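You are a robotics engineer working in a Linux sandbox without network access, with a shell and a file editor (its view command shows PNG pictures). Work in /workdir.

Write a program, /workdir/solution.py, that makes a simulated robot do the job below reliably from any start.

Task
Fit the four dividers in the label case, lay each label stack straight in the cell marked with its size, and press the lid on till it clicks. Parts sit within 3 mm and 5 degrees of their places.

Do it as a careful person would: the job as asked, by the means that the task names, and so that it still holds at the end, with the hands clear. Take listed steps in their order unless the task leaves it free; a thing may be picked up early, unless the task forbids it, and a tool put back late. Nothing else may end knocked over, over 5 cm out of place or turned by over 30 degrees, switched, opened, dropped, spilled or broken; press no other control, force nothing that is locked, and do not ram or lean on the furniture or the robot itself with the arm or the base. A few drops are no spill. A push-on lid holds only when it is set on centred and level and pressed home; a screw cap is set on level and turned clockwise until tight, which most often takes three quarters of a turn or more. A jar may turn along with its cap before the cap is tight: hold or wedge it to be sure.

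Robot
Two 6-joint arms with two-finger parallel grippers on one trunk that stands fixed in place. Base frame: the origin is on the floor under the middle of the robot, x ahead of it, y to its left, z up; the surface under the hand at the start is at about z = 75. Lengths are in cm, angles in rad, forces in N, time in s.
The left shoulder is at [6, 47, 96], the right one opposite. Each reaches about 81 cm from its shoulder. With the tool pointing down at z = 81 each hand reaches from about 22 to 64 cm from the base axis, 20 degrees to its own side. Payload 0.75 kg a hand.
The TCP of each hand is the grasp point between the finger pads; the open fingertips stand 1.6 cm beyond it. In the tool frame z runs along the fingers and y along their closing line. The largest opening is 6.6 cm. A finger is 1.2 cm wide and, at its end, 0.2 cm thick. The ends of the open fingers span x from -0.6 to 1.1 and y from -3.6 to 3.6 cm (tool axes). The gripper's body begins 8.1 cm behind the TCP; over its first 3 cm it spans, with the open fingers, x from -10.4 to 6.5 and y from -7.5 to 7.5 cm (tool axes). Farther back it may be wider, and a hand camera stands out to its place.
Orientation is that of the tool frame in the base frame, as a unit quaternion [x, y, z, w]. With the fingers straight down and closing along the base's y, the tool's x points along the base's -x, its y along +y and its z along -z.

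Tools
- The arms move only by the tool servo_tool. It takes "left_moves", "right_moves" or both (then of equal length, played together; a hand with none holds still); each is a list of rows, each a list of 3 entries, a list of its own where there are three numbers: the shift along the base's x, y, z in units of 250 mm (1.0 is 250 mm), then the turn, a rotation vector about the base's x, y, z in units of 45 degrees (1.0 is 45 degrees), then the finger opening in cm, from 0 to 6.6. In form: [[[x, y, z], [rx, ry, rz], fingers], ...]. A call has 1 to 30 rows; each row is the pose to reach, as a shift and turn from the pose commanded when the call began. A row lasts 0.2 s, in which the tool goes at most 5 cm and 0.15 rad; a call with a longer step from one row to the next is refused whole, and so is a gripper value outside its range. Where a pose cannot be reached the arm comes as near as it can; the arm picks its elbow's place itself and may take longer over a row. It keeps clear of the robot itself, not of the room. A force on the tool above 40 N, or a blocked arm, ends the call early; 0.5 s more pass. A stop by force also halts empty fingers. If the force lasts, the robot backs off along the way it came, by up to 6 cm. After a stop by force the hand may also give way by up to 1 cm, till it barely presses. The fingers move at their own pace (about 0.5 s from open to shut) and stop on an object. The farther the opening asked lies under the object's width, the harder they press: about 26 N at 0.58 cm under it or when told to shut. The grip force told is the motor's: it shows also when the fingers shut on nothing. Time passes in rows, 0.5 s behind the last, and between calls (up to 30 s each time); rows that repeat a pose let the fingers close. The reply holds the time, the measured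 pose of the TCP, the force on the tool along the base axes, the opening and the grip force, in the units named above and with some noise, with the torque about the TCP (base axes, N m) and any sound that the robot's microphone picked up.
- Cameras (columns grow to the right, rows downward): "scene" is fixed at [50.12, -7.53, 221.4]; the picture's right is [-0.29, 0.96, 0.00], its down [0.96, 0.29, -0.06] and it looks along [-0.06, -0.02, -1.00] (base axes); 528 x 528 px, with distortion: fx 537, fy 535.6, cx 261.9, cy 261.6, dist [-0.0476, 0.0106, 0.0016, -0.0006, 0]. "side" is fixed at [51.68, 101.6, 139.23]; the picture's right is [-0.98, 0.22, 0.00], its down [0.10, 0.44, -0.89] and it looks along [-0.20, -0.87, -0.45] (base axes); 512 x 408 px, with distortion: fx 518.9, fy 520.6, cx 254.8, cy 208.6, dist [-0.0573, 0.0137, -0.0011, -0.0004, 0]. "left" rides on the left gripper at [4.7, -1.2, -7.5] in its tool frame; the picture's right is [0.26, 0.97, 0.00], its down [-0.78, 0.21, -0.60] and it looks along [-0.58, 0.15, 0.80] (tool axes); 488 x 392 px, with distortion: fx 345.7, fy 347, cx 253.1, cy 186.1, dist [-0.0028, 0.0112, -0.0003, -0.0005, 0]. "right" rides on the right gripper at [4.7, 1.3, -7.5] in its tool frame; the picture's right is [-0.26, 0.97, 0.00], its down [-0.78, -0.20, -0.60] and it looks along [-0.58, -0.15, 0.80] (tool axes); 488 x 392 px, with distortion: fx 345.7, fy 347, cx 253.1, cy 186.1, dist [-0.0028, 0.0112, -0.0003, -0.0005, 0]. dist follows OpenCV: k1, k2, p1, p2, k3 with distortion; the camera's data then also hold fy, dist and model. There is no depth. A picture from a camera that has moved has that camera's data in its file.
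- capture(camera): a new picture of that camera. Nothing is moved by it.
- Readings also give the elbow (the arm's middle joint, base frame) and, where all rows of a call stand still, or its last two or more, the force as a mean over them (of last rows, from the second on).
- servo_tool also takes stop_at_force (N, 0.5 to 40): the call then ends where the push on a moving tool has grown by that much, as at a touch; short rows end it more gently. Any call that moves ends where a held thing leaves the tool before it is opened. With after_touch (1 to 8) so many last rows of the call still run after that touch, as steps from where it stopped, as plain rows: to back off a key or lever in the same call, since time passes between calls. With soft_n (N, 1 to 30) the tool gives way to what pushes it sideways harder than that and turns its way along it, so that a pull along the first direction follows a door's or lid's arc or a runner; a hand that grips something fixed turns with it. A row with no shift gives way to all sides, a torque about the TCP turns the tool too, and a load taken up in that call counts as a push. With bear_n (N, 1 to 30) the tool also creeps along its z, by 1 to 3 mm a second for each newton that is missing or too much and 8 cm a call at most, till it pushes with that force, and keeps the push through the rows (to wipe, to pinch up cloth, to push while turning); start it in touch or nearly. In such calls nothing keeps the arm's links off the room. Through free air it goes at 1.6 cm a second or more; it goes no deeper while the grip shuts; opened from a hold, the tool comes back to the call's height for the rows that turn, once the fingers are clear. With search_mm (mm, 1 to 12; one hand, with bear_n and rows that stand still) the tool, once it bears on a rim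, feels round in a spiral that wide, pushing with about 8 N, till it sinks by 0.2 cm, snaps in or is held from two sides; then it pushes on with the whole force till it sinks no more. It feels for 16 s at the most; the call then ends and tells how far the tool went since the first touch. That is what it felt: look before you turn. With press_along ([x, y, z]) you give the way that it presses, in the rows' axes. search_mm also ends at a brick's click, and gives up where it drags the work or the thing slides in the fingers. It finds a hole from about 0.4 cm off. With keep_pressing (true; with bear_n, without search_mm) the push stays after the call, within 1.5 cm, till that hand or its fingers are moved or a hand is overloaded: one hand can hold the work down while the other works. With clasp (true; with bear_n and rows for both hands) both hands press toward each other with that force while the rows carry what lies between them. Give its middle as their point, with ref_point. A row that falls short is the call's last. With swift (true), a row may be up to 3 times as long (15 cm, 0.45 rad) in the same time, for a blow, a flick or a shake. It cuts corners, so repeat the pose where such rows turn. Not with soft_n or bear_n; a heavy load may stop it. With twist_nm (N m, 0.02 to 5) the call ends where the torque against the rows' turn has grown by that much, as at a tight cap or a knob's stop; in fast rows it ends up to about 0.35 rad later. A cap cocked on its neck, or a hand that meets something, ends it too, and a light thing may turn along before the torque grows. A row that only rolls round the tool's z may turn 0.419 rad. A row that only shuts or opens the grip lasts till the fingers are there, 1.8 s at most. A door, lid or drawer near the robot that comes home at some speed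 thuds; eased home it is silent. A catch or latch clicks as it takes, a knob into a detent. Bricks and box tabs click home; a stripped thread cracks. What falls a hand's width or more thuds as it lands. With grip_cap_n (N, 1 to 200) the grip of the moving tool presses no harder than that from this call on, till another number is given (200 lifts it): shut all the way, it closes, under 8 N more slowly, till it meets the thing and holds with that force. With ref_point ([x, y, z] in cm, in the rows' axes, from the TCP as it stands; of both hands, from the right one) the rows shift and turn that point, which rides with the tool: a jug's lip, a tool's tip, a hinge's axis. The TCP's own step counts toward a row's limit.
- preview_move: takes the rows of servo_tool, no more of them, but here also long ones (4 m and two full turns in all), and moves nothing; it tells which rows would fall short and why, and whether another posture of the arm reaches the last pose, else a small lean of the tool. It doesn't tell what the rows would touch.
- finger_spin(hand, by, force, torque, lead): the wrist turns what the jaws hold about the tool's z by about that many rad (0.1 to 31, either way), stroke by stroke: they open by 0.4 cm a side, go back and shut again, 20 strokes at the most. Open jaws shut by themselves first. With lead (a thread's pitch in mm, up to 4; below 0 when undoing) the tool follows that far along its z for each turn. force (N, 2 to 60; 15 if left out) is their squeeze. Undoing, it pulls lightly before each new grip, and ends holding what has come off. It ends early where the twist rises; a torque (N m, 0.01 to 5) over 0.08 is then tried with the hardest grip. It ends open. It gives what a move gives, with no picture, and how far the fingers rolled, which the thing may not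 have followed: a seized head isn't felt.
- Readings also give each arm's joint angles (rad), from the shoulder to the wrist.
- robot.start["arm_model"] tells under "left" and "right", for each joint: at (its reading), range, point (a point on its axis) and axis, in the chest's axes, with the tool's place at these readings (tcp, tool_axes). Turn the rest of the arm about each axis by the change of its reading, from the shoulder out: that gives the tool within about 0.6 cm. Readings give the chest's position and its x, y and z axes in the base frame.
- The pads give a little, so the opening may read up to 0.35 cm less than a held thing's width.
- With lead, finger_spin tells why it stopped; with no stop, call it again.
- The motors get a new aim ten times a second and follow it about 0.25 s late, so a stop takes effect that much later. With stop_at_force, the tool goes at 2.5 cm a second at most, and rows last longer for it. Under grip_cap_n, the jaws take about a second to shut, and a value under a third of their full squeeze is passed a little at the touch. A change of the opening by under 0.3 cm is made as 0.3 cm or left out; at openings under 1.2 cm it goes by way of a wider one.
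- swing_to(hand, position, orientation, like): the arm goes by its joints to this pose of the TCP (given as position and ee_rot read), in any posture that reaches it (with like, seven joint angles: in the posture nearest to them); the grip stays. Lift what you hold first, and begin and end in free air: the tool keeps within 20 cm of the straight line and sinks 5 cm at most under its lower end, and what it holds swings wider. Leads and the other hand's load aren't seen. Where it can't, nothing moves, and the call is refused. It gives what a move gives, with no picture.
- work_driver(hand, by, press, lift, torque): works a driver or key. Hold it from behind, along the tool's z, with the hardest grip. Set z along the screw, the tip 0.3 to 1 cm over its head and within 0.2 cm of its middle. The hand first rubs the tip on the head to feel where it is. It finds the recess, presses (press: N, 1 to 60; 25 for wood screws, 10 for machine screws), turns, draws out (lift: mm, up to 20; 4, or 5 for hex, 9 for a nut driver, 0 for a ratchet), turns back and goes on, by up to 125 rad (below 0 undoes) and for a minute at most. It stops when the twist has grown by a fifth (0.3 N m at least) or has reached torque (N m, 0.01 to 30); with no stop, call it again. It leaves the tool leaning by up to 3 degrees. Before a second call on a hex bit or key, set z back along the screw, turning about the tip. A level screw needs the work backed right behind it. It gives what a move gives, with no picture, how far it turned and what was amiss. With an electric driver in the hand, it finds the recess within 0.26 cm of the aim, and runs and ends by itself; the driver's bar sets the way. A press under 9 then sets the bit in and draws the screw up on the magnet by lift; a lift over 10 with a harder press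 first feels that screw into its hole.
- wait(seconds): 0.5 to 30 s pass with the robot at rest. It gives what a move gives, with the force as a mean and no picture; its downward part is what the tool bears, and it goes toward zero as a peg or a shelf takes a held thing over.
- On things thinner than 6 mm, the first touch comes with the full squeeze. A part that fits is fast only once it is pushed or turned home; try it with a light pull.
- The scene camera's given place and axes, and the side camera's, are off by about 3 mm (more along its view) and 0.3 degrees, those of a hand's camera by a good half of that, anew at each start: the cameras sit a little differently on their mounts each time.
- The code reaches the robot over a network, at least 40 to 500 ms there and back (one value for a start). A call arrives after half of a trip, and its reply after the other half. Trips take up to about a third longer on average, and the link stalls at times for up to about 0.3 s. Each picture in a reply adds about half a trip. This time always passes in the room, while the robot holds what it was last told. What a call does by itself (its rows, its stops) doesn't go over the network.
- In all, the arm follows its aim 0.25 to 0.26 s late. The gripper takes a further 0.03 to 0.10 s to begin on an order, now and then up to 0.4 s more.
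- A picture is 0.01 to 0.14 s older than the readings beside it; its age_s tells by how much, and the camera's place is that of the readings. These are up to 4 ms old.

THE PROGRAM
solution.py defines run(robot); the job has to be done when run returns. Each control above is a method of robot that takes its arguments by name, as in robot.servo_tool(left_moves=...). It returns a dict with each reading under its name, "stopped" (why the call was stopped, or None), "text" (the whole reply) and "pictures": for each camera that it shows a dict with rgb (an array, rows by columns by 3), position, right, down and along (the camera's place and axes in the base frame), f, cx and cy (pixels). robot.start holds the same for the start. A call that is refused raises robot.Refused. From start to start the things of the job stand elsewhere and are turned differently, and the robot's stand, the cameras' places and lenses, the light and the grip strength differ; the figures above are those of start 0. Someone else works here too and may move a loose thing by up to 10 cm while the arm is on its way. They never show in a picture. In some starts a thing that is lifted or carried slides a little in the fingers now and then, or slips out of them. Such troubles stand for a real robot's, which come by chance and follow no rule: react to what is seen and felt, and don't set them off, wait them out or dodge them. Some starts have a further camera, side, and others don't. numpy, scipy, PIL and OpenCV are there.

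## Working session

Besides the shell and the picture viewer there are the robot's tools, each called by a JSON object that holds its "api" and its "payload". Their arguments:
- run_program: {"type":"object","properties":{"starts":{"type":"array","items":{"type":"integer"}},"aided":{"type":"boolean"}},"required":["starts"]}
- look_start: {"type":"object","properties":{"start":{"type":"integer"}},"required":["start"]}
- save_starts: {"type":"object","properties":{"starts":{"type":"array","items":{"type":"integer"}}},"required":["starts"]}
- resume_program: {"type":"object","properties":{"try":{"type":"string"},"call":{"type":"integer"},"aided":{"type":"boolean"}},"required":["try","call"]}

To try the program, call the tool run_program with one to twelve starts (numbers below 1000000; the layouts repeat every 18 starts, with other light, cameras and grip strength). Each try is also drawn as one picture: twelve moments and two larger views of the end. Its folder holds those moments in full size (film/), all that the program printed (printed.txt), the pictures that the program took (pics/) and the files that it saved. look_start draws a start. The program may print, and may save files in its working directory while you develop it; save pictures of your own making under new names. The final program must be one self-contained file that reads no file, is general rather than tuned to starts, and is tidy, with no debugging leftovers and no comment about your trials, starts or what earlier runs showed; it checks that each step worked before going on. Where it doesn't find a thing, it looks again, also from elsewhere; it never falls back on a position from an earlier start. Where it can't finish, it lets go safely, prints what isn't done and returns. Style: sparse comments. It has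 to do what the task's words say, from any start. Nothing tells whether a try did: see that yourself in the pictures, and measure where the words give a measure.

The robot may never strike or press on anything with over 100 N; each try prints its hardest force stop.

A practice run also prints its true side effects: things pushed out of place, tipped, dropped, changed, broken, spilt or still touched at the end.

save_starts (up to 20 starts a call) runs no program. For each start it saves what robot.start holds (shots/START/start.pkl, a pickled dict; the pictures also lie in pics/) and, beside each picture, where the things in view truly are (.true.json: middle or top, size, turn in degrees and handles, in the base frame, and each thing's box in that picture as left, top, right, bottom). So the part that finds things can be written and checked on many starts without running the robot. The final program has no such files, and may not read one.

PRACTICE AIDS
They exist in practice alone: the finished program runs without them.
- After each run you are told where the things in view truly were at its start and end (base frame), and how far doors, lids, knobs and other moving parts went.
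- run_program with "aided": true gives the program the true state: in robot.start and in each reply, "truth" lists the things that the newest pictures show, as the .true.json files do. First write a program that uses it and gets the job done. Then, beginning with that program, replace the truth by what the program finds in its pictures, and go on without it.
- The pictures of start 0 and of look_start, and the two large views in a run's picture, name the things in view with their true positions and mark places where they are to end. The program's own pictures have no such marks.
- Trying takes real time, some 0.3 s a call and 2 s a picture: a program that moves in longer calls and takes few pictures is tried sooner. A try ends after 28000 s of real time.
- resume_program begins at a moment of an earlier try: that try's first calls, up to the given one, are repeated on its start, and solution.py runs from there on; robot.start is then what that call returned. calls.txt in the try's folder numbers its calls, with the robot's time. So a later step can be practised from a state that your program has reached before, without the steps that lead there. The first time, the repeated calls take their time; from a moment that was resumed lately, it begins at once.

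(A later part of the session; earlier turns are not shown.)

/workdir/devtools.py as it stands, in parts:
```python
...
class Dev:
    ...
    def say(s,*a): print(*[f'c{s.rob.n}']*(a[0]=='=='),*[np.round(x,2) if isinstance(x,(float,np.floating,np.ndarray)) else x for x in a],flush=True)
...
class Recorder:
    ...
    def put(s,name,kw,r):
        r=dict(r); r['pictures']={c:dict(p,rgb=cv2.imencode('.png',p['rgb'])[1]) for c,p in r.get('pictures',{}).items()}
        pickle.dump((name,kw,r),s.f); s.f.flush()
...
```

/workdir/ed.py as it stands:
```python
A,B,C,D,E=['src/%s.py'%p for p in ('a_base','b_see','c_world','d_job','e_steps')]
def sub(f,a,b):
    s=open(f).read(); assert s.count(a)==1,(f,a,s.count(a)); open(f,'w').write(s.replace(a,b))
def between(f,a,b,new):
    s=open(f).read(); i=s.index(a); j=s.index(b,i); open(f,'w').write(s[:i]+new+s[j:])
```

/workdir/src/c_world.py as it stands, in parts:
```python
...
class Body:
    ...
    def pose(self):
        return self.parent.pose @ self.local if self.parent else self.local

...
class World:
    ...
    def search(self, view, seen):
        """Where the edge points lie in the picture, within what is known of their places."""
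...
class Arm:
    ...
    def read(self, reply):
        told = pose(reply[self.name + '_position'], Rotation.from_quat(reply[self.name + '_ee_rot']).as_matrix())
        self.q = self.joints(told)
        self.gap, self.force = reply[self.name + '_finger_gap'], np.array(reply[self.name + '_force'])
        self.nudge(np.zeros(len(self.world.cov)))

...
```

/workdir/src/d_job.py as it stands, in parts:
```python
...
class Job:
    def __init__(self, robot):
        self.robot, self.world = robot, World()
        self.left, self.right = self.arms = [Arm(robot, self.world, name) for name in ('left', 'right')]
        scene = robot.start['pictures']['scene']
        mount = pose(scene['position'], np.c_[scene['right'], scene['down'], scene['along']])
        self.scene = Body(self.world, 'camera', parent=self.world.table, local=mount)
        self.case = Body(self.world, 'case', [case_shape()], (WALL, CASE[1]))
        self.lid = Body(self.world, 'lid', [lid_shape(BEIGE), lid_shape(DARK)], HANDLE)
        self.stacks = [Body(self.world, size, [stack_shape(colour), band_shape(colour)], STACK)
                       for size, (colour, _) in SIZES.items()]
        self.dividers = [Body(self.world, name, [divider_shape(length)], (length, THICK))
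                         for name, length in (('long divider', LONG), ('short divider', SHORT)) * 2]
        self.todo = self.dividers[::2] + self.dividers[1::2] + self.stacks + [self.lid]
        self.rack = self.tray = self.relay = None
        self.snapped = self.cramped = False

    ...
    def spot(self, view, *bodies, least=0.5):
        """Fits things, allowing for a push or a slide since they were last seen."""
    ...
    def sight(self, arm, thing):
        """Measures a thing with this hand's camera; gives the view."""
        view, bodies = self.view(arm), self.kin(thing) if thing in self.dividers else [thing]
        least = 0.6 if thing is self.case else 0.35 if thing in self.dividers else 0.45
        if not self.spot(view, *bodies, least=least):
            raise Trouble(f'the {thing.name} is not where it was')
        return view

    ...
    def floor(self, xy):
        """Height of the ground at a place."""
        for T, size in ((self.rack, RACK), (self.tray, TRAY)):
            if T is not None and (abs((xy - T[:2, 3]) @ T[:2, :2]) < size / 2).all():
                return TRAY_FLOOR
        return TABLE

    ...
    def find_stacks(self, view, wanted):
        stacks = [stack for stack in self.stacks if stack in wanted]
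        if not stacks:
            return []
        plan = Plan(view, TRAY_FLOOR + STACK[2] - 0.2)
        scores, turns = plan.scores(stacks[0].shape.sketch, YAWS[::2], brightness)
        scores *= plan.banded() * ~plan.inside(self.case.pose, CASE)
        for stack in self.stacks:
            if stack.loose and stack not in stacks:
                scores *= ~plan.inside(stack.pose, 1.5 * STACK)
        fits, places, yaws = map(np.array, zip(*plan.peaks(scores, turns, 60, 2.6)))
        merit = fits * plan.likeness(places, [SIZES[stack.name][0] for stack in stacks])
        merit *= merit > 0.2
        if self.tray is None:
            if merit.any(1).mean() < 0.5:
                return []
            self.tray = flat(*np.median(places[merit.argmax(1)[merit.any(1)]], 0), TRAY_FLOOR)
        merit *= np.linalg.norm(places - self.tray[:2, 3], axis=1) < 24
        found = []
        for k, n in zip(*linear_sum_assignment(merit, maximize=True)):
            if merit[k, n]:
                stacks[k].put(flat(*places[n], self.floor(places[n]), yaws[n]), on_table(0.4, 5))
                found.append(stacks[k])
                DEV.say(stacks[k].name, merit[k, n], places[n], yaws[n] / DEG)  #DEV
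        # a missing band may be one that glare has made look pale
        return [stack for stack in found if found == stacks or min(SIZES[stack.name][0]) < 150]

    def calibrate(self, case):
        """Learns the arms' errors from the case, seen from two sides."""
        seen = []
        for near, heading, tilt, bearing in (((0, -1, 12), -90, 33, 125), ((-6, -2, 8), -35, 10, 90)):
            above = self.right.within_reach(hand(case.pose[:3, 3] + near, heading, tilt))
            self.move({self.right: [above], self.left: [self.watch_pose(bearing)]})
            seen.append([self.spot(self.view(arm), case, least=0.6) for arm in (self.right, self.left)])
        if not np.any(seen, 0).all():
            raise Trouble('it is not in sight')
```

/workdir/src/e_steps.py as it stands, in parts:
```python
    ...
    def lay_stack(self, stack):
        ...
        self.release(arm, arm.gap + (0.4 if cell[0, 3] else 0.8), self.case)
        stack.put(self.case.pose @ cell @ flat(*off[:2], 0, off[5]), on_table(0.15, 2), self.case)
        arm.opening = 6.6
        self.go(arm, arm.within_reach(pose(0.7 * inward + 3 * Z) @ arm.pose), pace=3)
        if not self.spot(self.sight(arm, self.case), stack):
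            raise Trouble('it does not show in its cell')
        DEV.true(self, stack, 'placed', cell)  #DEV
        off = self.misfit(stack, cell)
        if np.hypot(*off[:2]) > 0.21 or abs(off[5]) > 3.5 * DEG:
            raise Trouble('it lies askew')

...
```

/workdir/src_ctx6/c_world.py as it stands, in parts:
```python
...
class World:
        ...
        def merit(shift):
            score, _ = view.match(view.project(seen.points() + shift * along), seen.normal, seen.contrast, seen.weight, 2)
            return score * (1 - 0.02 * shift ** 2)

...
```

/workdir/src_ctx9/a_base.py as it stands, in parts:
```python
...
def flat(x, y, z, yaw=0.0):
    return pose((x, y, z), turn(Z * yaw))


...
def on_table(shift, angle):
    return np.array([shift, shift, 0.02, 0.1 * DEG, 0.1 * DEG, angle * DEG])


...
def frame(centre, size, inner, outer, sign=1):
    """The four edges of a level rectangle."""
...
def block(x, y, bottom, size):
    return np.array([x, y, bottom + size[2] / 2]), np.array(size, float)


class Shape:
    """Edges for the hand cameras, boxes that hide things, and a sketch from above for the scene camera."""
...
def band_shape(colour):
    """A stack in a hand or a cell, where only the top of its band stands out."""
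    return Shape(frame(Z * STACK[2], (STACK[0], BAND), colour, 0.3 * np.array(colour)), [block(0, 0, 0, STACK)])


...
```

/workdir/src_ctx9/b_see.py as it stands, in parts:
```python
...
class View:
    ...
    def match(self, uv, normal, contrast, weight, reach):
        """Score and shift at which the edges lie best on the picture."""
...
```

```bash
cd /workdir && for s in 1181 2014 2038; do echo == $s; grep -n -B3 -A1 FAIL runs/024_start$s/log.txt | cut -c1-170; done; grep -B12 -A14 "L: it is out" runs/024_start1104/log.txt | cut -c1-170
```

```text
== 1181
292-  t312 c225 l n5 [43.4  6.6 81.2] err [ 1.1  1.  -3.2] [-0.2 -0.2 -0.1] F [ 1. -0. -3.] g 4.05  
293-  t315 c226 r n13 [42.9  4.5 83.1] err [ -3.6  -1.1 -14.7] [-1.2  0.4 -0.1] F [-0.  0.  2.] g 6.6  
294-  t315 c226 l n9 [34.3 28.3 92.8] err [ 3.3 -1.  12.3] [-0.9 -0.3  0.8] F [ 3. -2. -1.] g 4.05  
295:  fit52 r S n60 share 0.06 rms 0.69 sur 9 hue 0.00 FAIL
296:  fit53 r S n60 share 0.07 rms 0.42 sur 3 hue 0.00 FAIL
297-S: the S is not where it was
== 2014
488-  t558 c364 l n1 [60.7  6.8 78.4] err [0. 0. 0.] [0. 0. 0.] F [ 7. -4. -1.] g 2.81  
489-  t560 c365 l n4 [60.5  6.9 80.4] err [ -2.2   1.2 -10.8] [0.5 1.  0.1] F [ 2. -1. -4.] g 2.81  
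490-  t562 c366 l n6 [48.4  7.4 82.7] err [ 1.8 -2.9 12.7] [-0.9 -0.7 -0.2] F [ 1. -0.  1.] g 2.81  
491:  fit94 l XXXL n36 share 0.36 rms 0.76 sur 1 hue 1.00 FAIL
492:  fit95 l XXXL n38 share 0.34 rms 0.54 sur 1 hue 1.00 FAIL
493-  t565 c368 l n6 [48.1  7.8 78.5] err [-1.2  1.   1.8] [ 0.   0.2 -0.1] F [-1.  0.  1.] g 2.81  
--
684-  t772 c515 r n1 [47.6  5.4 78.4] err [0. 0. 0.] [0. 0. 0.] F [-5. -6.  3.] g 2.66  
685-  t774 c516 r n5 [47.6  5.5 81. ] err [-0.3  1.4 -3.5] [-0.4  0.3  0.1] F [ 5.  4. -3.] g 2.66  
686-  t776 c517 r n7 [ 48.5 -13.3  84.5] err [ 0.9 -0.1  6.5] [ 0.9  0.4 -0.2] F [ 6.  3. -2.] g 2.66  
687:  fit139 r case n163 share 0.60 rms 0.19 sur 2 hue 0.96 FAIL
688-  fit140 r case n164 share 0.61 rms 0.22 sur 0 hue 0.96 
--
700-  t785 c524 r n1 [ 48.4 -13.3  78.4] err [0. 0. 0.] [0. 0. 0.] F [ 0. -0.  1.] g 3.45  
701-  t787 c525 r n5 [ 48.4 -13.3  81.2] err [-0.4  0.1 -1.5] [-0.   0.3 -0.4] F [-1.  1. -4.] g 3.45  
702-  t788 c526 r n2 [ 48.4 -13.1  84.5] err [0.1 1.5 2.1] [ 0.2 -0.2  0.4] F [-0.  0. -4.] g 6.6  
703:  fit144 r case n294 share 0.53 rms 0.26 sur 1 hue 0.91 FAIL
704:  fit145 r case n294 share 0.53 rms 0.26 sur 0 hue 0.91 FAIL
705-XXL: the case is not where it was
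== 2038
309-c240 == S 0
310-  t339 c241 l n9 [48.8  5.9 83.8] err [-1.4  0.4 -9.1] [ 0.6  0.2 -0.2] F [-1. -0.  1.] g 6.6  
311-  t339 c241 r n11 [ 34.2 -34.5  93.1] err [ 2.2  2.7 16.1] [ 1.3 -0.9  0.2] F [ 5.  1. -0.] g 6.6  
312:  fit54 l S n76 share 0.10 rms 0.35 sur 1 hue 0.00 FAIL
313:  fit55 l S n65 share 0.25 rms 0.78 sur 11 hue 0.42 FAIL
314-S: the S is not where it was
--
572-  t566 c426 l n1 [45.7 -4.9 78.9] err [0. 0. 0.] [0. 0. 0.] F [-6.  5.  1.] g 3.04  
573-  t567 c427 l n5 [45.7 -4.8 81.3] err [-0.3  0.6 -6.3] [0.6 0.5 0.2] F [ 0. -1. -3.] g 3.04  
574-  t568 c428 l n2 [43.2 -6.9 84.5] err [-1.5 -3.5  2.4] [-0.5 -0.4 -0.2] F [ 8. -8. -3.] g 6.6  
575:  fit114 l case n152 share 0.56 rms 0.14 sur 0 hue 0.96 FAIL
576:  fit115 l case n151 share 0.57 rms 0.15 sur 0 hue 0.96 FAIL
577-4XL: the case is not where it was
--
665-c494 == 6XL 0
666-  t671 c495 l n6 [47.8 32.7 83.6] err [-4.4  1.2 -6.7] [ 0.   0.9 -0.1] F [-1.  1.  2.] g 6.6  
667-  t671 c495 r n9 [ 34.5 -34.6  92.9] err [ 4.9  2.1 13.1] [ 1.1 -0.9 -0.1] F [ 4.  1. -1.] g 6.6  
668:  fit135 l 6XL n74 share 0.36 rms 0.62 sur 1 hue 1.00 FAIL
669:  fit136 l 6XL n74 share 0.34 rms 0.55 sur 1 hue 1.00 FAIL
670-6XL: the 6XL is not where it was
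  fit86 l L n74 share 0.85 rms 0.45 sur 1 hue 1.00 
  pick true-est [-0.4   0.43]
  t436 c337 l n1 [50.4 23.8 80.5] err [ 1.9 -1.2  1.4] [ 0.1 -0.5 -0.3] F [ 1. -1.  2.] g 3.8  
  t436 c338 l n1 [50.2 24.  80.4] err [-0.1 -0.   0.7] [ 0.1  0.2 -0.1] F [-2.  1.  1.] g 3.8  
  t438 c339 l n3 [50.3 24.1 78.8] err [1.2 0.9 0.7] [ 0.1 -0.3  0.1] F [ 0. -0.  2.] g 3.8  
  t439 c340 l n1 [50.2 24.  78.6] err [0. 0. 0.] [0. 0. 0.] F [-0.  0.  3.] g 2.65  
  t441 c341 l n5 [50.2 24.  81.6] err [-0.3  0.5 -0.4] [-0.2 -0.1  0.1] F [ 2. -1. -3.] g 2.65  
  t443 c342 l n7 [37.  15.9 82. ] err [0.1 0.9 4.4] [-0.1 -0.4  0.1] F [ 1. -0.  1.] g 2.65  
  fit87 l L n30 share 0.87 rms 0.18 sur 0 hue 1.00 
  t444 c344 l n5 [36.9 15.9 78.5] err [-0.3  0.7  0.9] [ 0.4  0.1 -0.1] F [-1.  2.  7.] g 2.65  
  t447 c345 l n1 [36.9 15.9 78.5] err [0. 0. 0.] [0. 0. 0.] F [-1.  1.  0.] g 4.03  
  t448 c346 l n5 [37.2 15.9 81.5] err [ 3.  -0.5  0.3] [-0.  -0.  -0.4] F [ 0.  1. -3.] g 4.03  
L: it is out of reach
  (trouble at call 346 )
c346 == L 1
  t449 c347 l n1 [37.2 15.8 81.7] err [0. 0. 0.] [0. 0. 0.] F [ 1. -0. -2.] g 4.43  
  t451 c348 l n5 [37.2 15.7 85.6] err [-0.5 -1.3 -1. ] [-0.2  0.2 -0. ] F [-0.  0. -3.] g 4.43  
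  t454 c349 l n12 [ 12.4  22.  100.3] err [ 4.1 -3.   5.8] [ 0.  -1.2 -0.5] F [ 1. -4. -1.] g 4.43  
  t454 c349 r n9 [ 12.  -22.3 100. ] err [ 0.4 -0.5  2.7] [ 0.2 -0.8  0.3] F [2. 4. 1.] g 1.32  
case 0.64 [41.25  0.  ] -6.0
L 0.67 [36.75 15.25] -18.0
M 0.6 [38.75 32.25] -6.0
XXL 0.58 [50.75 31.25] 6.0
4XL 0.57 [44.75 31.75] 6.0
  t458 c351 r n15 [36.3 13.7 83.1] err [ -0.7  -3.3 -14. ] [-1.1  0.7 -0.1] F [2. 2. 2.] g 6.55  
  t458 c351 l n10 [33.6 40.  91.3] err [-4.5  1.4 -2.6] [-0.1  1.5  0.5] F [0. 1. 1.] g 4.43  
  fit88 r L n60 share 0.87 rms 0.34 sur 0 hue 1.00 
```

```bash
cd /workdir && ls runs | sed 's/_.*//' | uniq -c | tail -12 && cat > t40.py <<'EOF'
import sys,re,glob,numpy as np,collections
rows=[]
for a in sys.argv[1:]:
  for d in sorted(glob.glob(f'runs/{a}_*')):
    L=open(d+'/log.txt').read().splitlines(); head=''
    for i,l in enumerate(L):
        if re.match(r'c\d+ ==',l): head=l.split()[2]
        elif l.startswith('  down'): down=[float(v) for v in re.search(r'\[(.*?)\]',l).group(1).split()]; h=l.split()[-1]
        elif l.startswith('placed') and 'true' in l and head not in('lid','long','short'):
            e,t=[[float(v) for v in m.split()] for m in re.findall(r'\[(.*?)\]',l)]
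            f=L[i-1].split()
            rows.append((head,f[1],d[5:],down[0],down[1],down[2],e[0],e[1],t[0],t[1],L[i-1][2:60]))
by=collections.defaultdict(list)
for r in rows: by[r[0]].append(r[3:10])
np.set_printoptions(precision=2,suppress=True)
for k,v in by.items():
    v=np.array(v); print(k,len(v),'est-true',(v[:,3:5]-v[:,5:7]).mean(0),(v[:,3:5]-v[:,5:7]).std(0),'true',v[:,5:7].mean(0),v[:,5:7].std(0),'est-down',(v[:,3:5]-v[:,:2]).mean(0),(v[:,3:5]-v[:,:2]).std(0))
for r in rows:
    if np.hypot(r[6]-r[8],r[7]-r[9])>.12 or np.hypot(r[8],r[9])>.21: print(r)
EOF
python t40.py 021 022 023 024
```

```text
      1 013
      1 014
      1 015
      1 016
      6 017
      6 018
      6 019
     12 020
      8 023
      6 024
      1 025
      1 026
XL 6 est-true [-0.02  0.03] [0.06 0.03] true [-0.02 -0.05] [0.07 0.07] est-down [-0.01 -0.01] [0.04 0.02]
S 7 est-true [0.03 0.  ] [0.07 0.04] true [-0.14 -0.04] [0.18 0.06] est-down [-0.12 -0.  ] [0.09 0.04]
5XL 7 est-true [-0.    0.01] [0.04 0.05] true [ 0.06 -0.04] [0.09 0.13] est-down [ 0.05 -0.03] [0.05 0.05]
6XL 5 est-true [-0.01 -0.  ] [0.07 0.05] true [ 0.07 -0.04] [0.13 0.04] est-down [ 0.06 -0.02] [0.08 0.03]
XXXL 5 est-true [0.01 0.01] [0.06 0.04] true [-0.01 -0.03] [0.09 0.06] est-down [-0.01 -0.02] [0.03 0.03]
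L 6 est-true [-0.   -0.01] [0.07 0.05] true [-0.07  0.03] [0.08 0.09] est-down [-0.09  0.03] [0.13 0.03]
M 5 est-true [ 0.04 -0.01] [0.04 0.04] true [-0.   -0.02] [0.08 0.07] est-down [ 0.02 -0.01] [0.02 0.05]
4XL 5 est-true [ 0.01 -0.01] [0.05 0.02] true [-0.02 -0.03] [0.11 0.08] est-down [-0.02 -0.  ] [0.05 0.04]
XXL 5 est-true [ 0.   -0.01] [0.04 0.04] true [-0.04 -0.  ] [0.08 0.07] est-down [-0.02 -0.01] [0.04 0.03]
('6XL', 'r', '024_start1181', -0.03, 0.03, 0.3, 0.19, 0.04, 0.3, -0.03, 'fit86 r 6XL n46 share 1.00 rms 0.58 sur 2 hue 1.00 ')
('5XL', 'l', '024_start1221', 0.08, 0.03, 0.07, 0.23, -0.07, 0.22, -0.12, 'fit90 l 5XL n46 share 1.00 rms 0.19 sur 1 hue 1.00 ')
('S', 'r', '024_start2002', 0.03, -0.07, 0.35, -0.12, -0.01, -0.21, 0.04, 'fit65 r S n46 share 0.98 rms 0.59 sur 2 hue 1.00 ')
('XXXL', 'r', '024_start2002', -0.03, -0.0, 0.01, -0.03, -0.0, -0.16, 0.02, 'fit98 r XXXL n46 share 1.00 rms 0.43 sur 0 hue 1.00 ')
('S', 'r', '024_start2014', -0.07, 0.03, 0.48, -0.34, -0.05, -0.41, -0.06, 'fit61 r S n46 share 0.72 rms 0.55 sur 3 hue 1.00 ')
('S', 'r', '024_start2014', -0.03, -0.02, 0.08, -0.19, -0.01, -0.32, 0.04, 'fit69 r S n46 share 0.77 rms 0.45 sur 1 hue 1.00 ')
('5XL', 'r', '024_start2038', 0.07, 0.13, 0.15, 0.1, 0.18, 0.14, 0.2, 'fit74 r 5XL n46 share 0.96 rms 0.46 sur 0 hue 1.00 ')
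```

```bash
cd /workdir && cat > mont.py <<'EOF'
import sys,cv2,numpy as np
out=sys.argv[1]; ims=[cv2.imread(p) for p in sys.argv[2:]]
ims=[cv2.resize(i,(732,588)) for i in ims]
while len(ims)%2: ims.append(ims[0]*0)
cv2.imwrite(out,np.vstack([np.hstack(ims[k:k+2]) for k in range(0,len(ims),2)]))
EOF
python mont.py m1.png runs/024_start2014/fits/069.jpg runs/024_start2014/fits/145.jpg runs/024_start2038/fits/115.jpg runs/024_start2038/fits/136.jpg runs/024_start2038/fits/055.jpg runs/024_start1181/fits/053.jpg
```

```text
(no output)
```

View /workdir/m1.png

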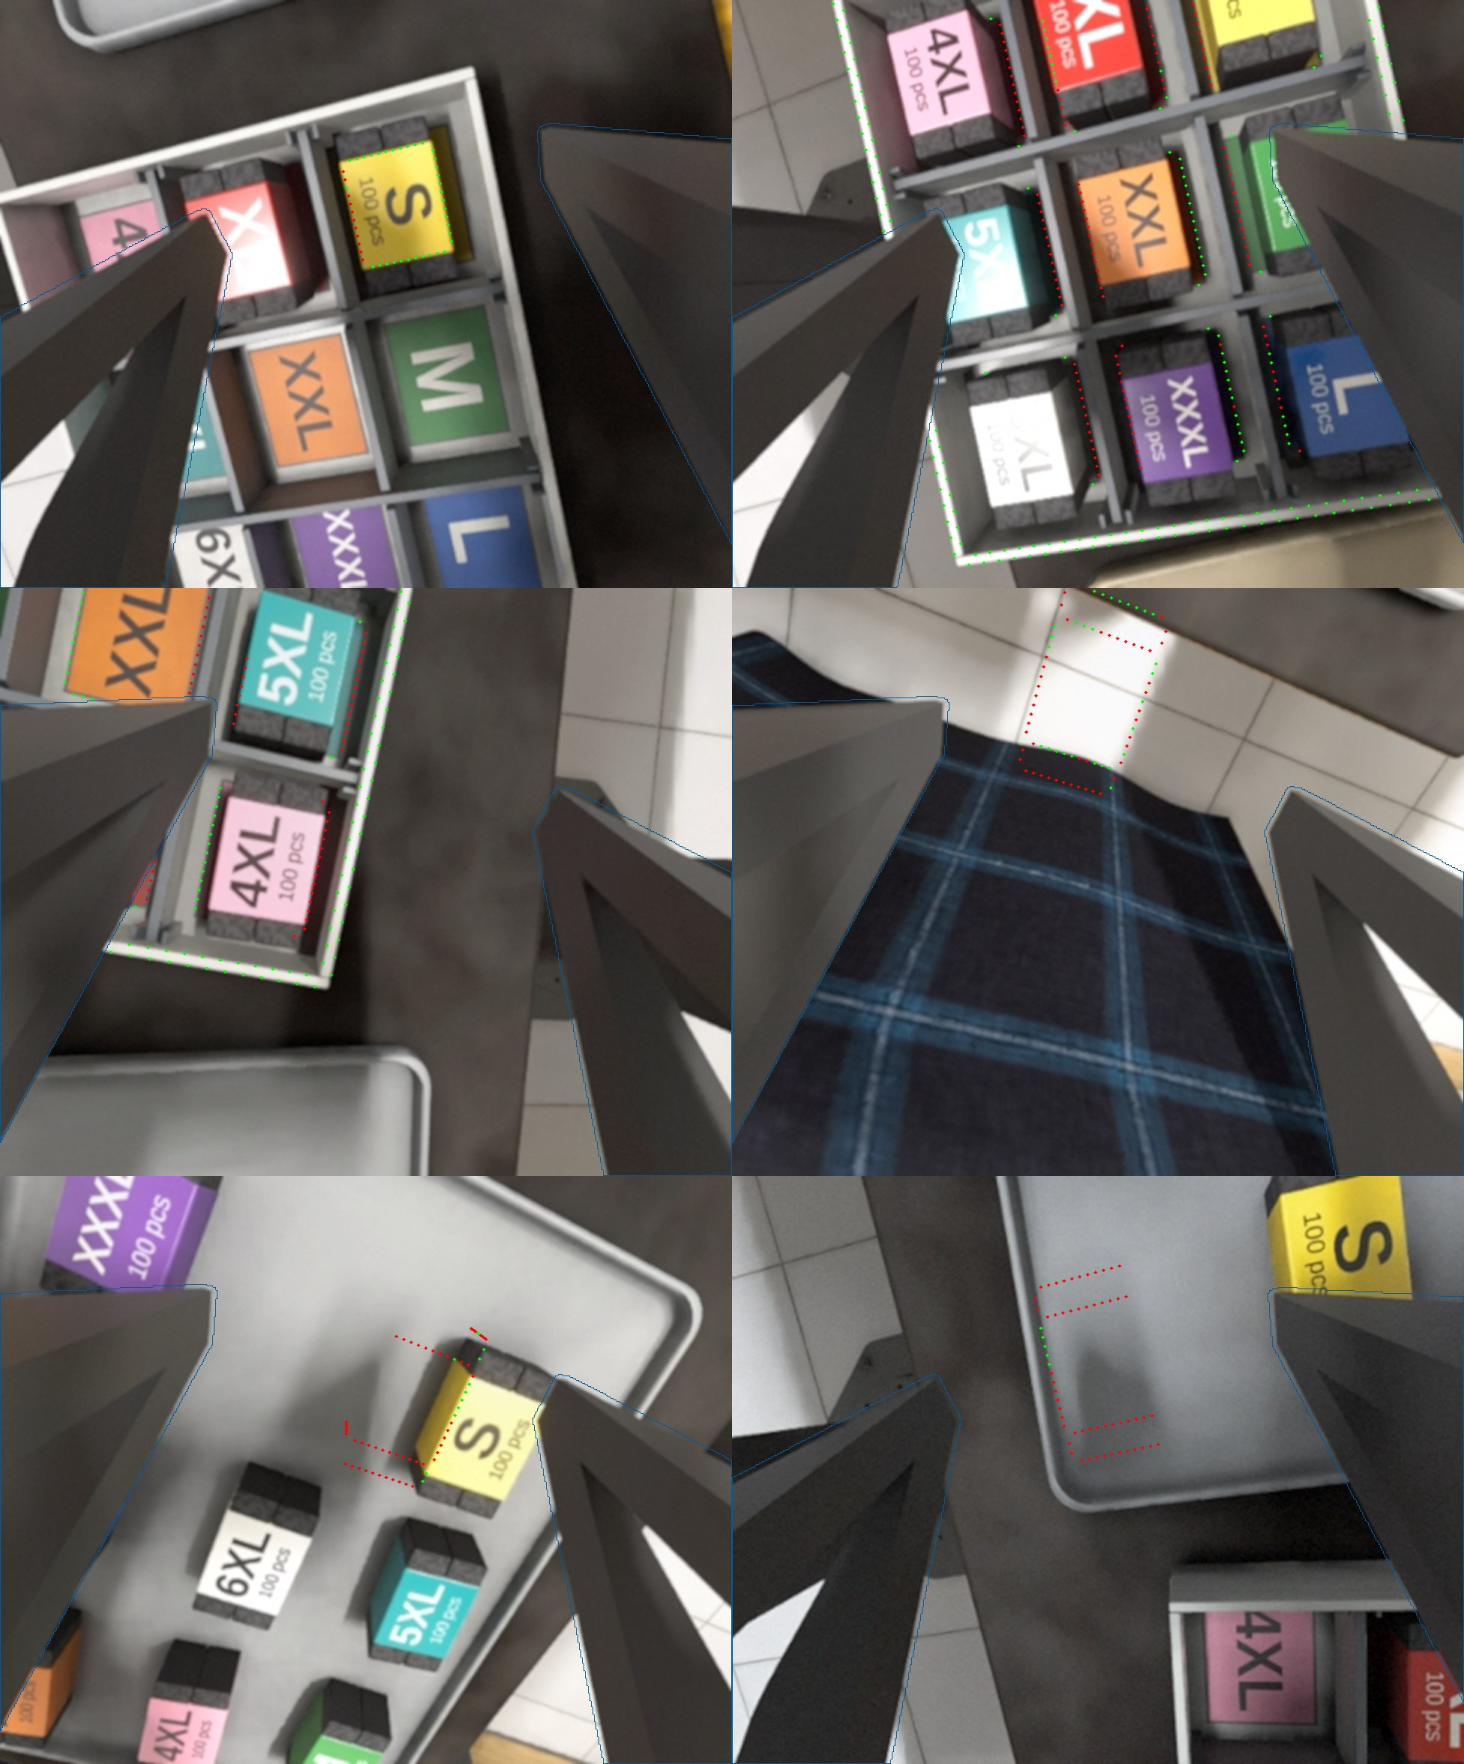

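```bash
cd /workdir && cat > t41.py <<'EOF'
import sys,re,glob,numpy as np,collections
rows=[]
S={'L':1,'M':1,'S':1,'4XL':-1,'5XL':-1,'6XL':-1}
for a in sys.argv[1:]:
  for d in sorted(glob.glob(f'runs/{a}_*')):
    try: L=open(d+'/log.txt').read().splitlines()
    except: continue
    head=''
    for i,l in enumerate(L):
        if re.match(r'c\d+ ==',l): head=l.split()[2]
        elif l.startswith('  down'): down=[float(v) for v in re.search(r'\[(.*?)\]',l).group(1).split()]; h=l.split()[-1]; di=i
        elif l.startswith('placed') and head in S:
            e=[float(v) for v in re.findall(r'\[(.*?)\]',l)[0].split()]
            mv=[x for x in L[di:i] if re.match(r'  t\d',x)]
            er=[float(v) for v in re.search(r'err \[(.*?)\]',mv[1]).group(1).split()]
            rows.append((float(h),down[2],S[head]*down[0],S[head]*(e[0]-down[0]),S[head]*er[0]/10,head,mv[0].split()[2],d[5:]))
rows.sort()
for r in rows: print('h%.2f z%.2f x%+.2f shift %+.2f lifterr %+.2f'%r[:5],*r[5:],'<<<' if abs(r[3])>.12 else '')
EOF
python t41.py 020 023 024 | awk '{print}' | cut -c1-90 | grep -v "^h0.1[0-4]" ; python t41.py 020 023 024 | grep "^h0.1[0-4]" | awk '{n++; s+=$5; q+=$5*$5} END{print n,s/n,sqrt(q/n)}';  python t41.py 020 023 024 | grep "^h0.1[0-4]" | grep "<<<"
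```

```text
h0.18 z0.30 x-0.02 shift +0.07 lifterr +0.02 6XL r 020_start1123 
h0.19 z0.15 x-0.08 shift +0.03 lifterr -0.15 S l 020_start1027 
h0.19 z0.21 x+0.01 shift -0.01 lifterr +0.01 6XL r 024_start2038 
h0.20 z0.11 x-0.03 shift +0.00 lifterr +0.20 S r 020_start1065 
h0.20 z0.21 x-0.01 shift -0.01 lifterr +0.03 4XL l 020_start1008 
h0.20 z0.25 x-0.07 shift +0.00 lifterr +0.22 L r 020_start1142 
h0.20 z0.32 x+0.02 shift -0.03 lifterr -0.02 5XL l 020_start1046 
h0.21 z0.07 x+0.04 shift -0.04 lifterr +0.03 L r 020_start1027 
h0.21 z0.10 x-0.02 shift -0.02 lifterr +0.12 L r 024_start2038 
h0.21 z0.15 x-0.07 shift -0.03 lifterr +0.05 5XL r 024_start2038 
h0.21 z0.20 x+0.03 shift -0.02 lifterr -0.01 M r 024_start2038 
h0.22 z0.19 x-0.01 shift +0.01 lifterr +0.16 M r 020_start1046 
h0.22 z0.23 x+0.03 shift -0.00 lifterr -0.06 5XL l 020_start1142 
h0.23 z0.23 x-0.01 shift +0.02 lifterr +0.09 M r 020_start1142 
h0.27 z0.11 x+0.00 shift -0.01 lifterr +0.07 S r 020_start1123 
h0.27 z0.19 x+0.05 shift -0.03 lifterr +0.06 M r 020_start1181 
h0.27 z0.23 x+0.01 shift -0.02 lifterr -0.13 6XL r 024_start2002 
h0.27 z0.25 x-0.01 shift -0.01 lifterr -0.06 5XL r 024_start2002 
h0.27 z0.30 x-0.02 shift -0.08 lifterr -0.11 5XL r 020_start1181 
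h0.28 z0.11 x-0.05 shift -0.02 lifterr +0.13 L r 020_start1202 
h0.28 z0.23 x-0.15 shift -0.01 lifterr +0.05 6XL r 020_start1084 
h0.28 z0.23 x-0.05 shift -0.13 lifterr -0.27 5XL r 020_start1065 <<<
h0.28 z0.29 x+0.07 shift -0.05 lifterr -0.24 6XL r 020_start1161 
h0.28 z0.30 x+0.03 shift -0.22 lifterr -0.11 6XL r 024_start1181 <<<
h0.28 z0.31 x+0.06 shift -0.04 lifterr -0.07 5XL r 020_start1084 
h0.28 z0.33 x-0.03 shift +0.08 lifterr -0.07 5XL r 020_start1202 
h0.28 z0.34 x-0.06 shift -0.04 lifterr +0.06 L r 020_start1181 
h0.28 z0.42 x+0.19 shift -0.27 lifterr -0.03 S l 020_start1142 <<<
h0.29 z0.02 x+0.15 shift -0.34 lifterr +0.00 L r 024_start2002 <<<
h0.29 z0.09 x-0.06 shift -0.02 lifterr -0.08 5XL r 024_start1181 
h0.29 z0.19 x-0.03 shift -0.23 lifterr -0.16 M r 020_start1084 <<<
h0.29 z0.23 x-0.02 shift +0.02 lifterr -0.01 M l 024_start1104 
h0.29 z0.26 x-0.08 shift -0.03 lifterr -0.09 L r 020_start1084 
h0.29 z0.26 x+0.09 shift +0.04 lifterr +0.07 M r 024_start1181 
h0.29 z0.28 x+0.00 shift +0.03 lifterr -0.07 6XL r 020_start1202 
h0.29 z0.29 x+0.02 shift -0.03 lifterr -0.04 6XL r 020_start1181 
h0.29 z0.35 x-0.02 shift +0.01 lifterr -0.01 M r 024_start2002 
h0.29 z0.40 x+0.08 shift +0.02 lifterr +0.07 M l 020_start1104 
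h0.30 z0.31 x+0.01 shift -0.02 lifterr +0.02 L r 024_start1181 
h0.30 z0.37 x-0.03 shift -0.04 lifterr +0.06 M r 020_start1202 
h0.36 z0.20 x+0.06 shift -0.15 lifterr +0.03 6XL l 020_start1027 <<<
h0.36 z0.28 x-0.12 shift -0.17 lifterr -0.04 S r 020_start1202 <<<
h0.36 z0.28 x-0.06 shift -0.05 lifterr +0.13 S r 020_start1084 
h0.36 z0.29 x+0.06 shift -0.03 lifterr -0.10 4XL l 020_start1065 
h0.36 z0.31 x+0.05 shift -0.05 lifterr -0.10 S r 020_start1202 
h0.36 z0.37 x-0.03 shift +0.01 lifterr +0.07 S r 020_start1181 
h0.36 z0.44 x+0.02 shift -0.12 lifterr +0.07 M r 020_start1161 <<<
h0.37 z0.08 x-0.03 shift -0.16 lifterr -0.04 S r 024_start2014 <<<
h0.37 z0.14 x+0.01 shift -0.13 lifterr +0.11 S r 024_start1181 <<<
h0.37 z0.23 x-0.04 shift -0.00 lifterr +0.05 4XL l 020_start1202 
h0.44 z0.29 x-0.02 shift -0.07 lifterr +0.09 L r 024_start1104 
h0.44 z0.36 x-0.04 shift -0.30 lifterr -0.03 S r 020_start1123 <<<
h0.44 z0.42 x+0.05 shift -0.11 lifterr -0.26 6XL r 020_start1065 
h0.44 z0.43 x+0.01 shift -0.00 lifterr -0.09 5XL r 024_start2014 
h0.44 z0.45 x-0.02 shift -0.00 lifterr -0.08 6XL r 020_start1046 
h0.44 z0.46 x-0.01 shift -0.02 lifterr -0.10 4XL l 024_start1181 
h0.44 z0.46 x+0.02 shift +0.00 lifterr -0.05 M l 020_start1027 
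h0.44 z0.48 x+0.01 shift +0.05 lifterr +0.04 4XL l 020_start1181 
h0.44 z0.54 x+0.03 shift +0.11 lifterr +0.01 4XL l 024_start2002 
h0.44 z0.55 x-0.00 shift -0.06 lifterr +0.05 5XL r 020_start1123 
h0.45 z0.11 x+0.17 shift -0.08 lifterr +0.12 6XL l 020_start1142 
h0.45 z0.14 x+0.02 shift -0.16 lifterr +0.10 L r 024_start2014 <<<
h0.45 z0.24 x-0.05 shift -0.02 lifterr -0.02 4XL l 020_start1084 
h0.45 z0.35 x+0.03 shift -0.15 lifterr -0.01 S r 024_start2002 <<<
h0.45 z0.36 x+0.08 shift -0.03 lifterr +0.16 5XL l 020_start1008 
h0.45 z0.41 x-0.09 shift -0.03 lifterr -0.10 6XL r 024_start2014 
h0.45 z0.45 x+0.07 shift -0.04 lifterr -0.01 S r 024_start2038 
h0.45 z0.47 x-0.09 shift -0.00 lifterr -0.29 4XL l 024_start2014 
h0.45 z0.48 x-0.07 shift -0.27 lifterr -0.18 S r 024_start2014 <<<
h0.45 z0.50 x+0.01 shift +0.02 lifterr +0.11 S r 020_start1008 
h0.45 z0.51 x+0.00 shift -0.03 lifterr -0.10 4XL l 020_start1123 
h0.46 z0.33 x+0.04 shift -0.06 lifterr +0.06 L r 020_start1104 
h0.46 z0.51 x+0.01 shift +0.03 lifterr +0.02 M r 024_start2014 
37 -0.0105405 0.0711868
h0.12 z0.06 x-0.18 shift +0.22 lifterr -0.10 5XL l 020_start1027 <<<
h0.12 z0.07 x-0.08 shift -0.15 lifterr -0.14 5XL l 024_start1221 <<<
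h0.12 z0.13 x+0.03 shift -0.16 lifterr -0.22 6XL l 020_start1104 <<<
h0.13 z-0.01 x+0.03 shift -0.13 lifterr -0.04 M r 020_start1008 <<<
```

```bash
cd /workdir && python - <<'EOF'
import cv2,numpy as np
def crop(p):
    im=cv2.imread(p); g=(im[:,:,1]>200)&(im[:,:,0]<60)&(im[:,:,2]<60)
    y,x=np.nonzero(g); cx,cy=int(np.median(x)),int(np.median(y))
    im=cv2.copyMakeBorder(im,200,200,200,200,0)
    return cv2.resize(im[cy+200-160:cy+200+160,cx+200-160:cx+200+160],None,fx=1.6,fy=1.6,interpolation=cv2.INTER_CUBIC)
ps=['024_start2014/fits/069','024_start2014/fits/061','024_start1181/fits/086','024_start2002/fits/065','024_start2002/fits/098','024_start2038/fits/074']
ims=[crop('runs/'+p+'.jpg') for p in ps]
cv2.imwrite('m1.png',np.vstack([np.hstack(ims[:3]),np.hstack(ims[3:])]))
EOF
```

```text
(no output)
```

View /workdir/m1.png

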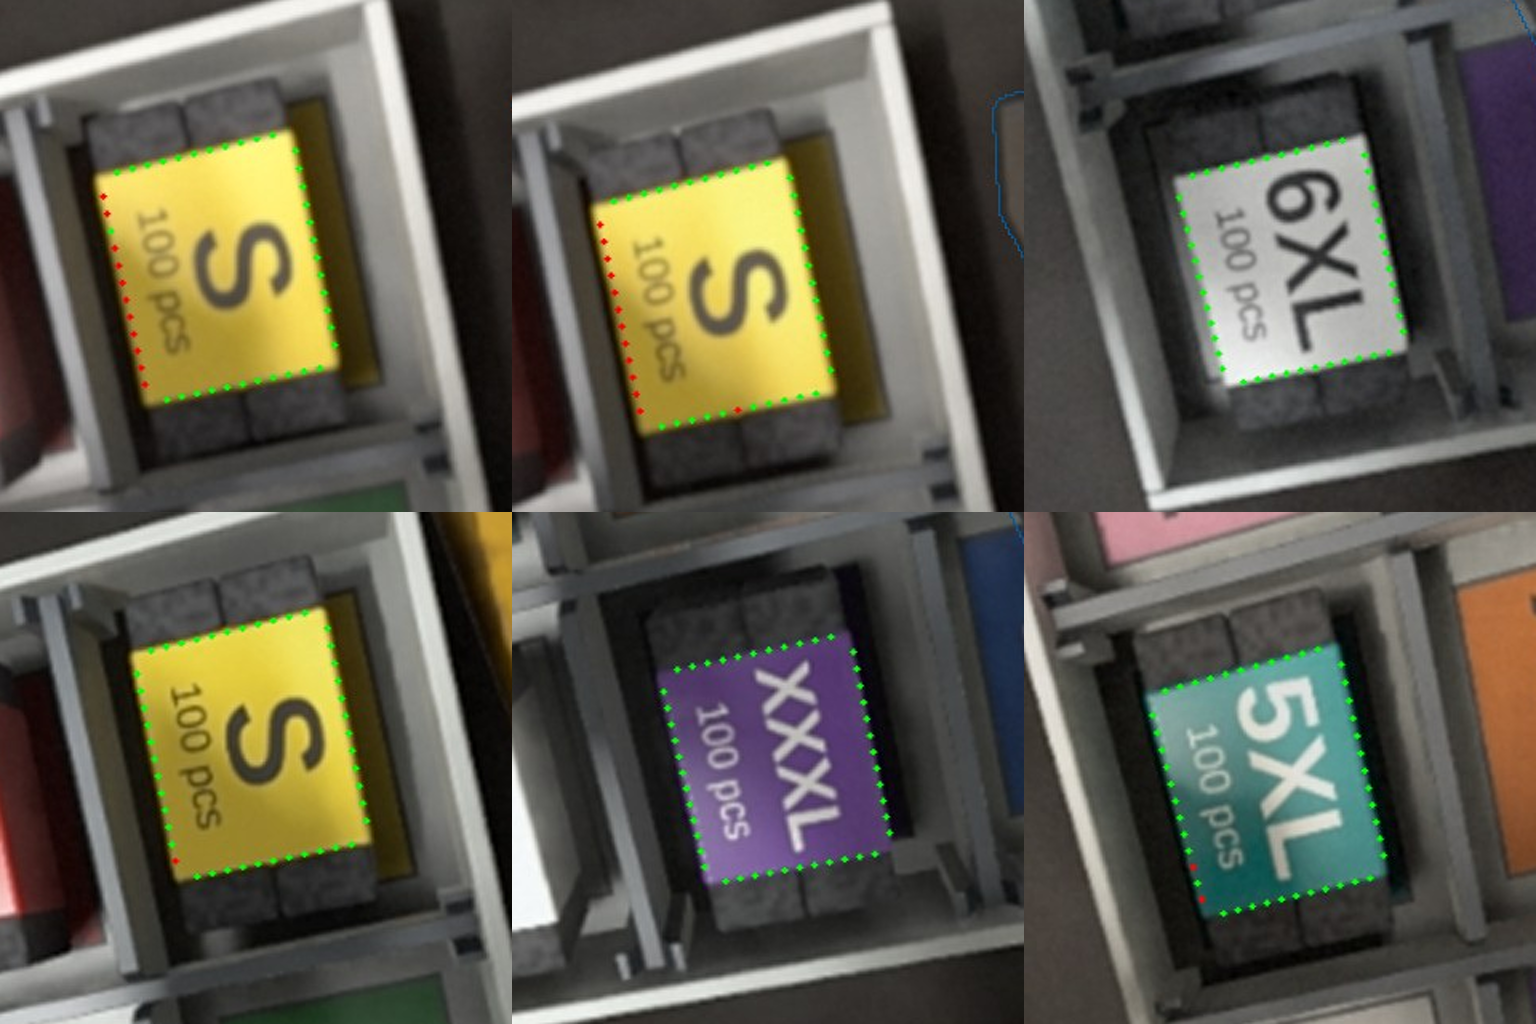

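```bash
cd /workdir && grep -n -E "^(6XL|c[0-9]+ ==)" runs/024_start2038/log.txt | tail -22; cat t35.py | head -60
```

```text
35:c15 == long divider 0
112:c77 == long divider 0
166:c123 == short divider 0
228:c176 == short divider 0
279:c218 == XL 0
309:c240 == S 0
316:c242 == S 1
325:6XL 0.24 [48.75 13.5 ] 6.0
330:6XL 0.57 [46. 30.] 24.0
362:c269 == 5XL 0
406:c304 == XXXL 0
452:c337 == L 0
501:c374 == M 0
546:c406 == 4XL 0
579:c429 == 4XL 1
590:6XL 0.5 [48.25 32.  ] 6.0
620:c462 == XXL 0
665:c494 == 6XL 0
670:6XL: the 6XL is not where it was
672:c496 == 6XL 1
687:6XL 0.27 [48.75 13.5 ] 0.0
732:c550 == lid 0
import devtools,pickle,numpy as np,types,cv2,sys
ns=devtools.load(None,'/tmp/fits',draw=False); globals().update({k:v for k,v in ns.items() if not k.startswith('__')})
ORDER='S M L XL XXL XXXL 4XL 5XL 6XL'.split(); st=pickle.load(open('shots/0/start.pkl','rb')); low=[]
for r in pickle.load(open('t32.pkl','rb')):
    job=Job(types.SimpleNamespace(start=st)); said=[]; DEV.say=lambda *a:said.append(a)
    v=View(r['pic'],types.SimpleNamespace(pose=r['cam']))
    if r['mask'] is not None: v.mask=r['mask']
    job.case.put(r['case'],on_table(1,1))
    for s in job.stacks:
        t=r['T'][ORDER.index(s.name)]
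        if r['loose'] is not None and (s.name not in r['loose'] or (abs(t-r['case'][:2,3])<9).all()): s.put(r['case'],on_table(1,1),job.case)
    L=[s for s in job.stacks if s.loose]
    if not L: continue
    if len(L)<9: job.tray=flat(r['case'][0,3],r['case'][1,3]+25,75)
    f=job.find_stacks(v,L); sc={a[0]:a[1] for a in said}
    E={s:r['T'][ORDER.index(s.name)]-s.pose[:2,3] for s in L if s.name in sc}; m=np.median(list(E.values()),0) if E else 0; out=[]
    for s in L:
        if s not in E: out.append(s.name+':----'); continue
        e=np.linalg.norm(E[s]-m)
        if e>1.2 or sc[s.name]<.38: out.append(f"{s.name}:{sc[s.name]:.2f}"+'?'*(s not in f)+(f"!{e:.1f}" if e>1.2 else ''))
    if out: print(r['name'],' '.join(out),flush=True)
```

```bash
cd /workdir && cat > e2.py <<'EOF'
from ed import *
between(D, "        found = []\n        for k, n in zip(*linear", "    def calibrate", '''        for row, stack in zip(merit, stacks):
            if stack.local is not None:
                row[np.linalg.norm(places - stack.pose[:2, 3], axis=1) < 2] *= 0.4 if stack is self.doubted else 2.5
        found = {stacks[k]: n for k, n in zip(*linear_sum_assignment(merit, maximize=True)) if merit[k, n]}
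        if len(found) < len(stacks):  # a missing band may be one that glare has made look pale
            found = {stack: n for stack, n in found.items() if min(SIZES[stack.name][0]) < 150}
        for stack, n in found.items():
            stack.put(flat(*places[n], self.floor(places[n]), yaws[n]), on_table(0.4, 5))
            DEV.say(stack.name, merit[stacks.index(stack), n], places[n], yaws[n] / DEG)  #DEV
        return list(found)

''')
sub(D, """        if not self.spot(view, *bodies, least=least):
            raise""", """        self.doubted = None if self.spot(view, *bodies, least=least) else thing
        if self.doubted:
            raise""")
sub(D, "self.rack = self.tray = self.relay = None", "self.rack = self.tray = self.relay = self.doubted = None")
sub(A, """    return Shape(frame(Z * STACK[2], (STACK[0], BAND), colour, 0.3 * np.array(colour)), [block(0, 0, 0, STACK)])
""", """    edges = frame(Z * STACK[2], (STACK[0] + 0.05, BAND + 0.03), colour, 0.3 * np.array(colour))
    shadow = block(0, 0, 0, (4.2, 5.2, 0.3))
    return Shape(edges, [block(0, 0, 0, STACK), shadow])
""")
sub(E, "np.hypot(*off[:2]) > 0.21", "np.hypot(*off[:2]) > 0.2")
EOF
python e2.py && export OMP_NUM_THREADS=1 && timeout 500 python t35.py | tail -40
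```

```text
shots/2002 XL:---- 6XL:---- 5XL:0.23 4XL:----
shots/2038 M:0.35 6XL:0.30
start282_398 XXL:----
start1046_366 XXL:0.83!4.4 4XL:0.55!4.4
start1104_359 4XL:----
start1221_398 XXL:0.85!2.2 4XL:0.51!2.2
start1221_402 XXL:0.85!2.3 4XL:0.51!2.3
1181tray80 6XL:0.24
1181tray62 M:0.26
2000tray80 5XL:0.33
2002scene XL:---- 6XL:---- 5XL:0.24 4XL:----
2002tray62 M:---- 6XL:---- 4XL:----
2010tray80 5XL:0.29
2010tray62 M:---- XXL:0.62!1.3 6XL:---- 4XL:----
2014tray80 L:---- 6XL:---- 4XL:----
2014tray62 XL:0.44!1.3
2014tray88 L:0.35!6.0 XXXL:0.22 6XL:0.37!20.0
2037tray80 5XL:0.33
2037tray62 M:---- 6XL:---- 4XL:----
2038scene XXL:0.30 6XL:---- 4XL:----
2038tray62 M:---- 6XL:---- 4XL:----
2039tray62 M:0.33
2039tray88 L:0.37
```

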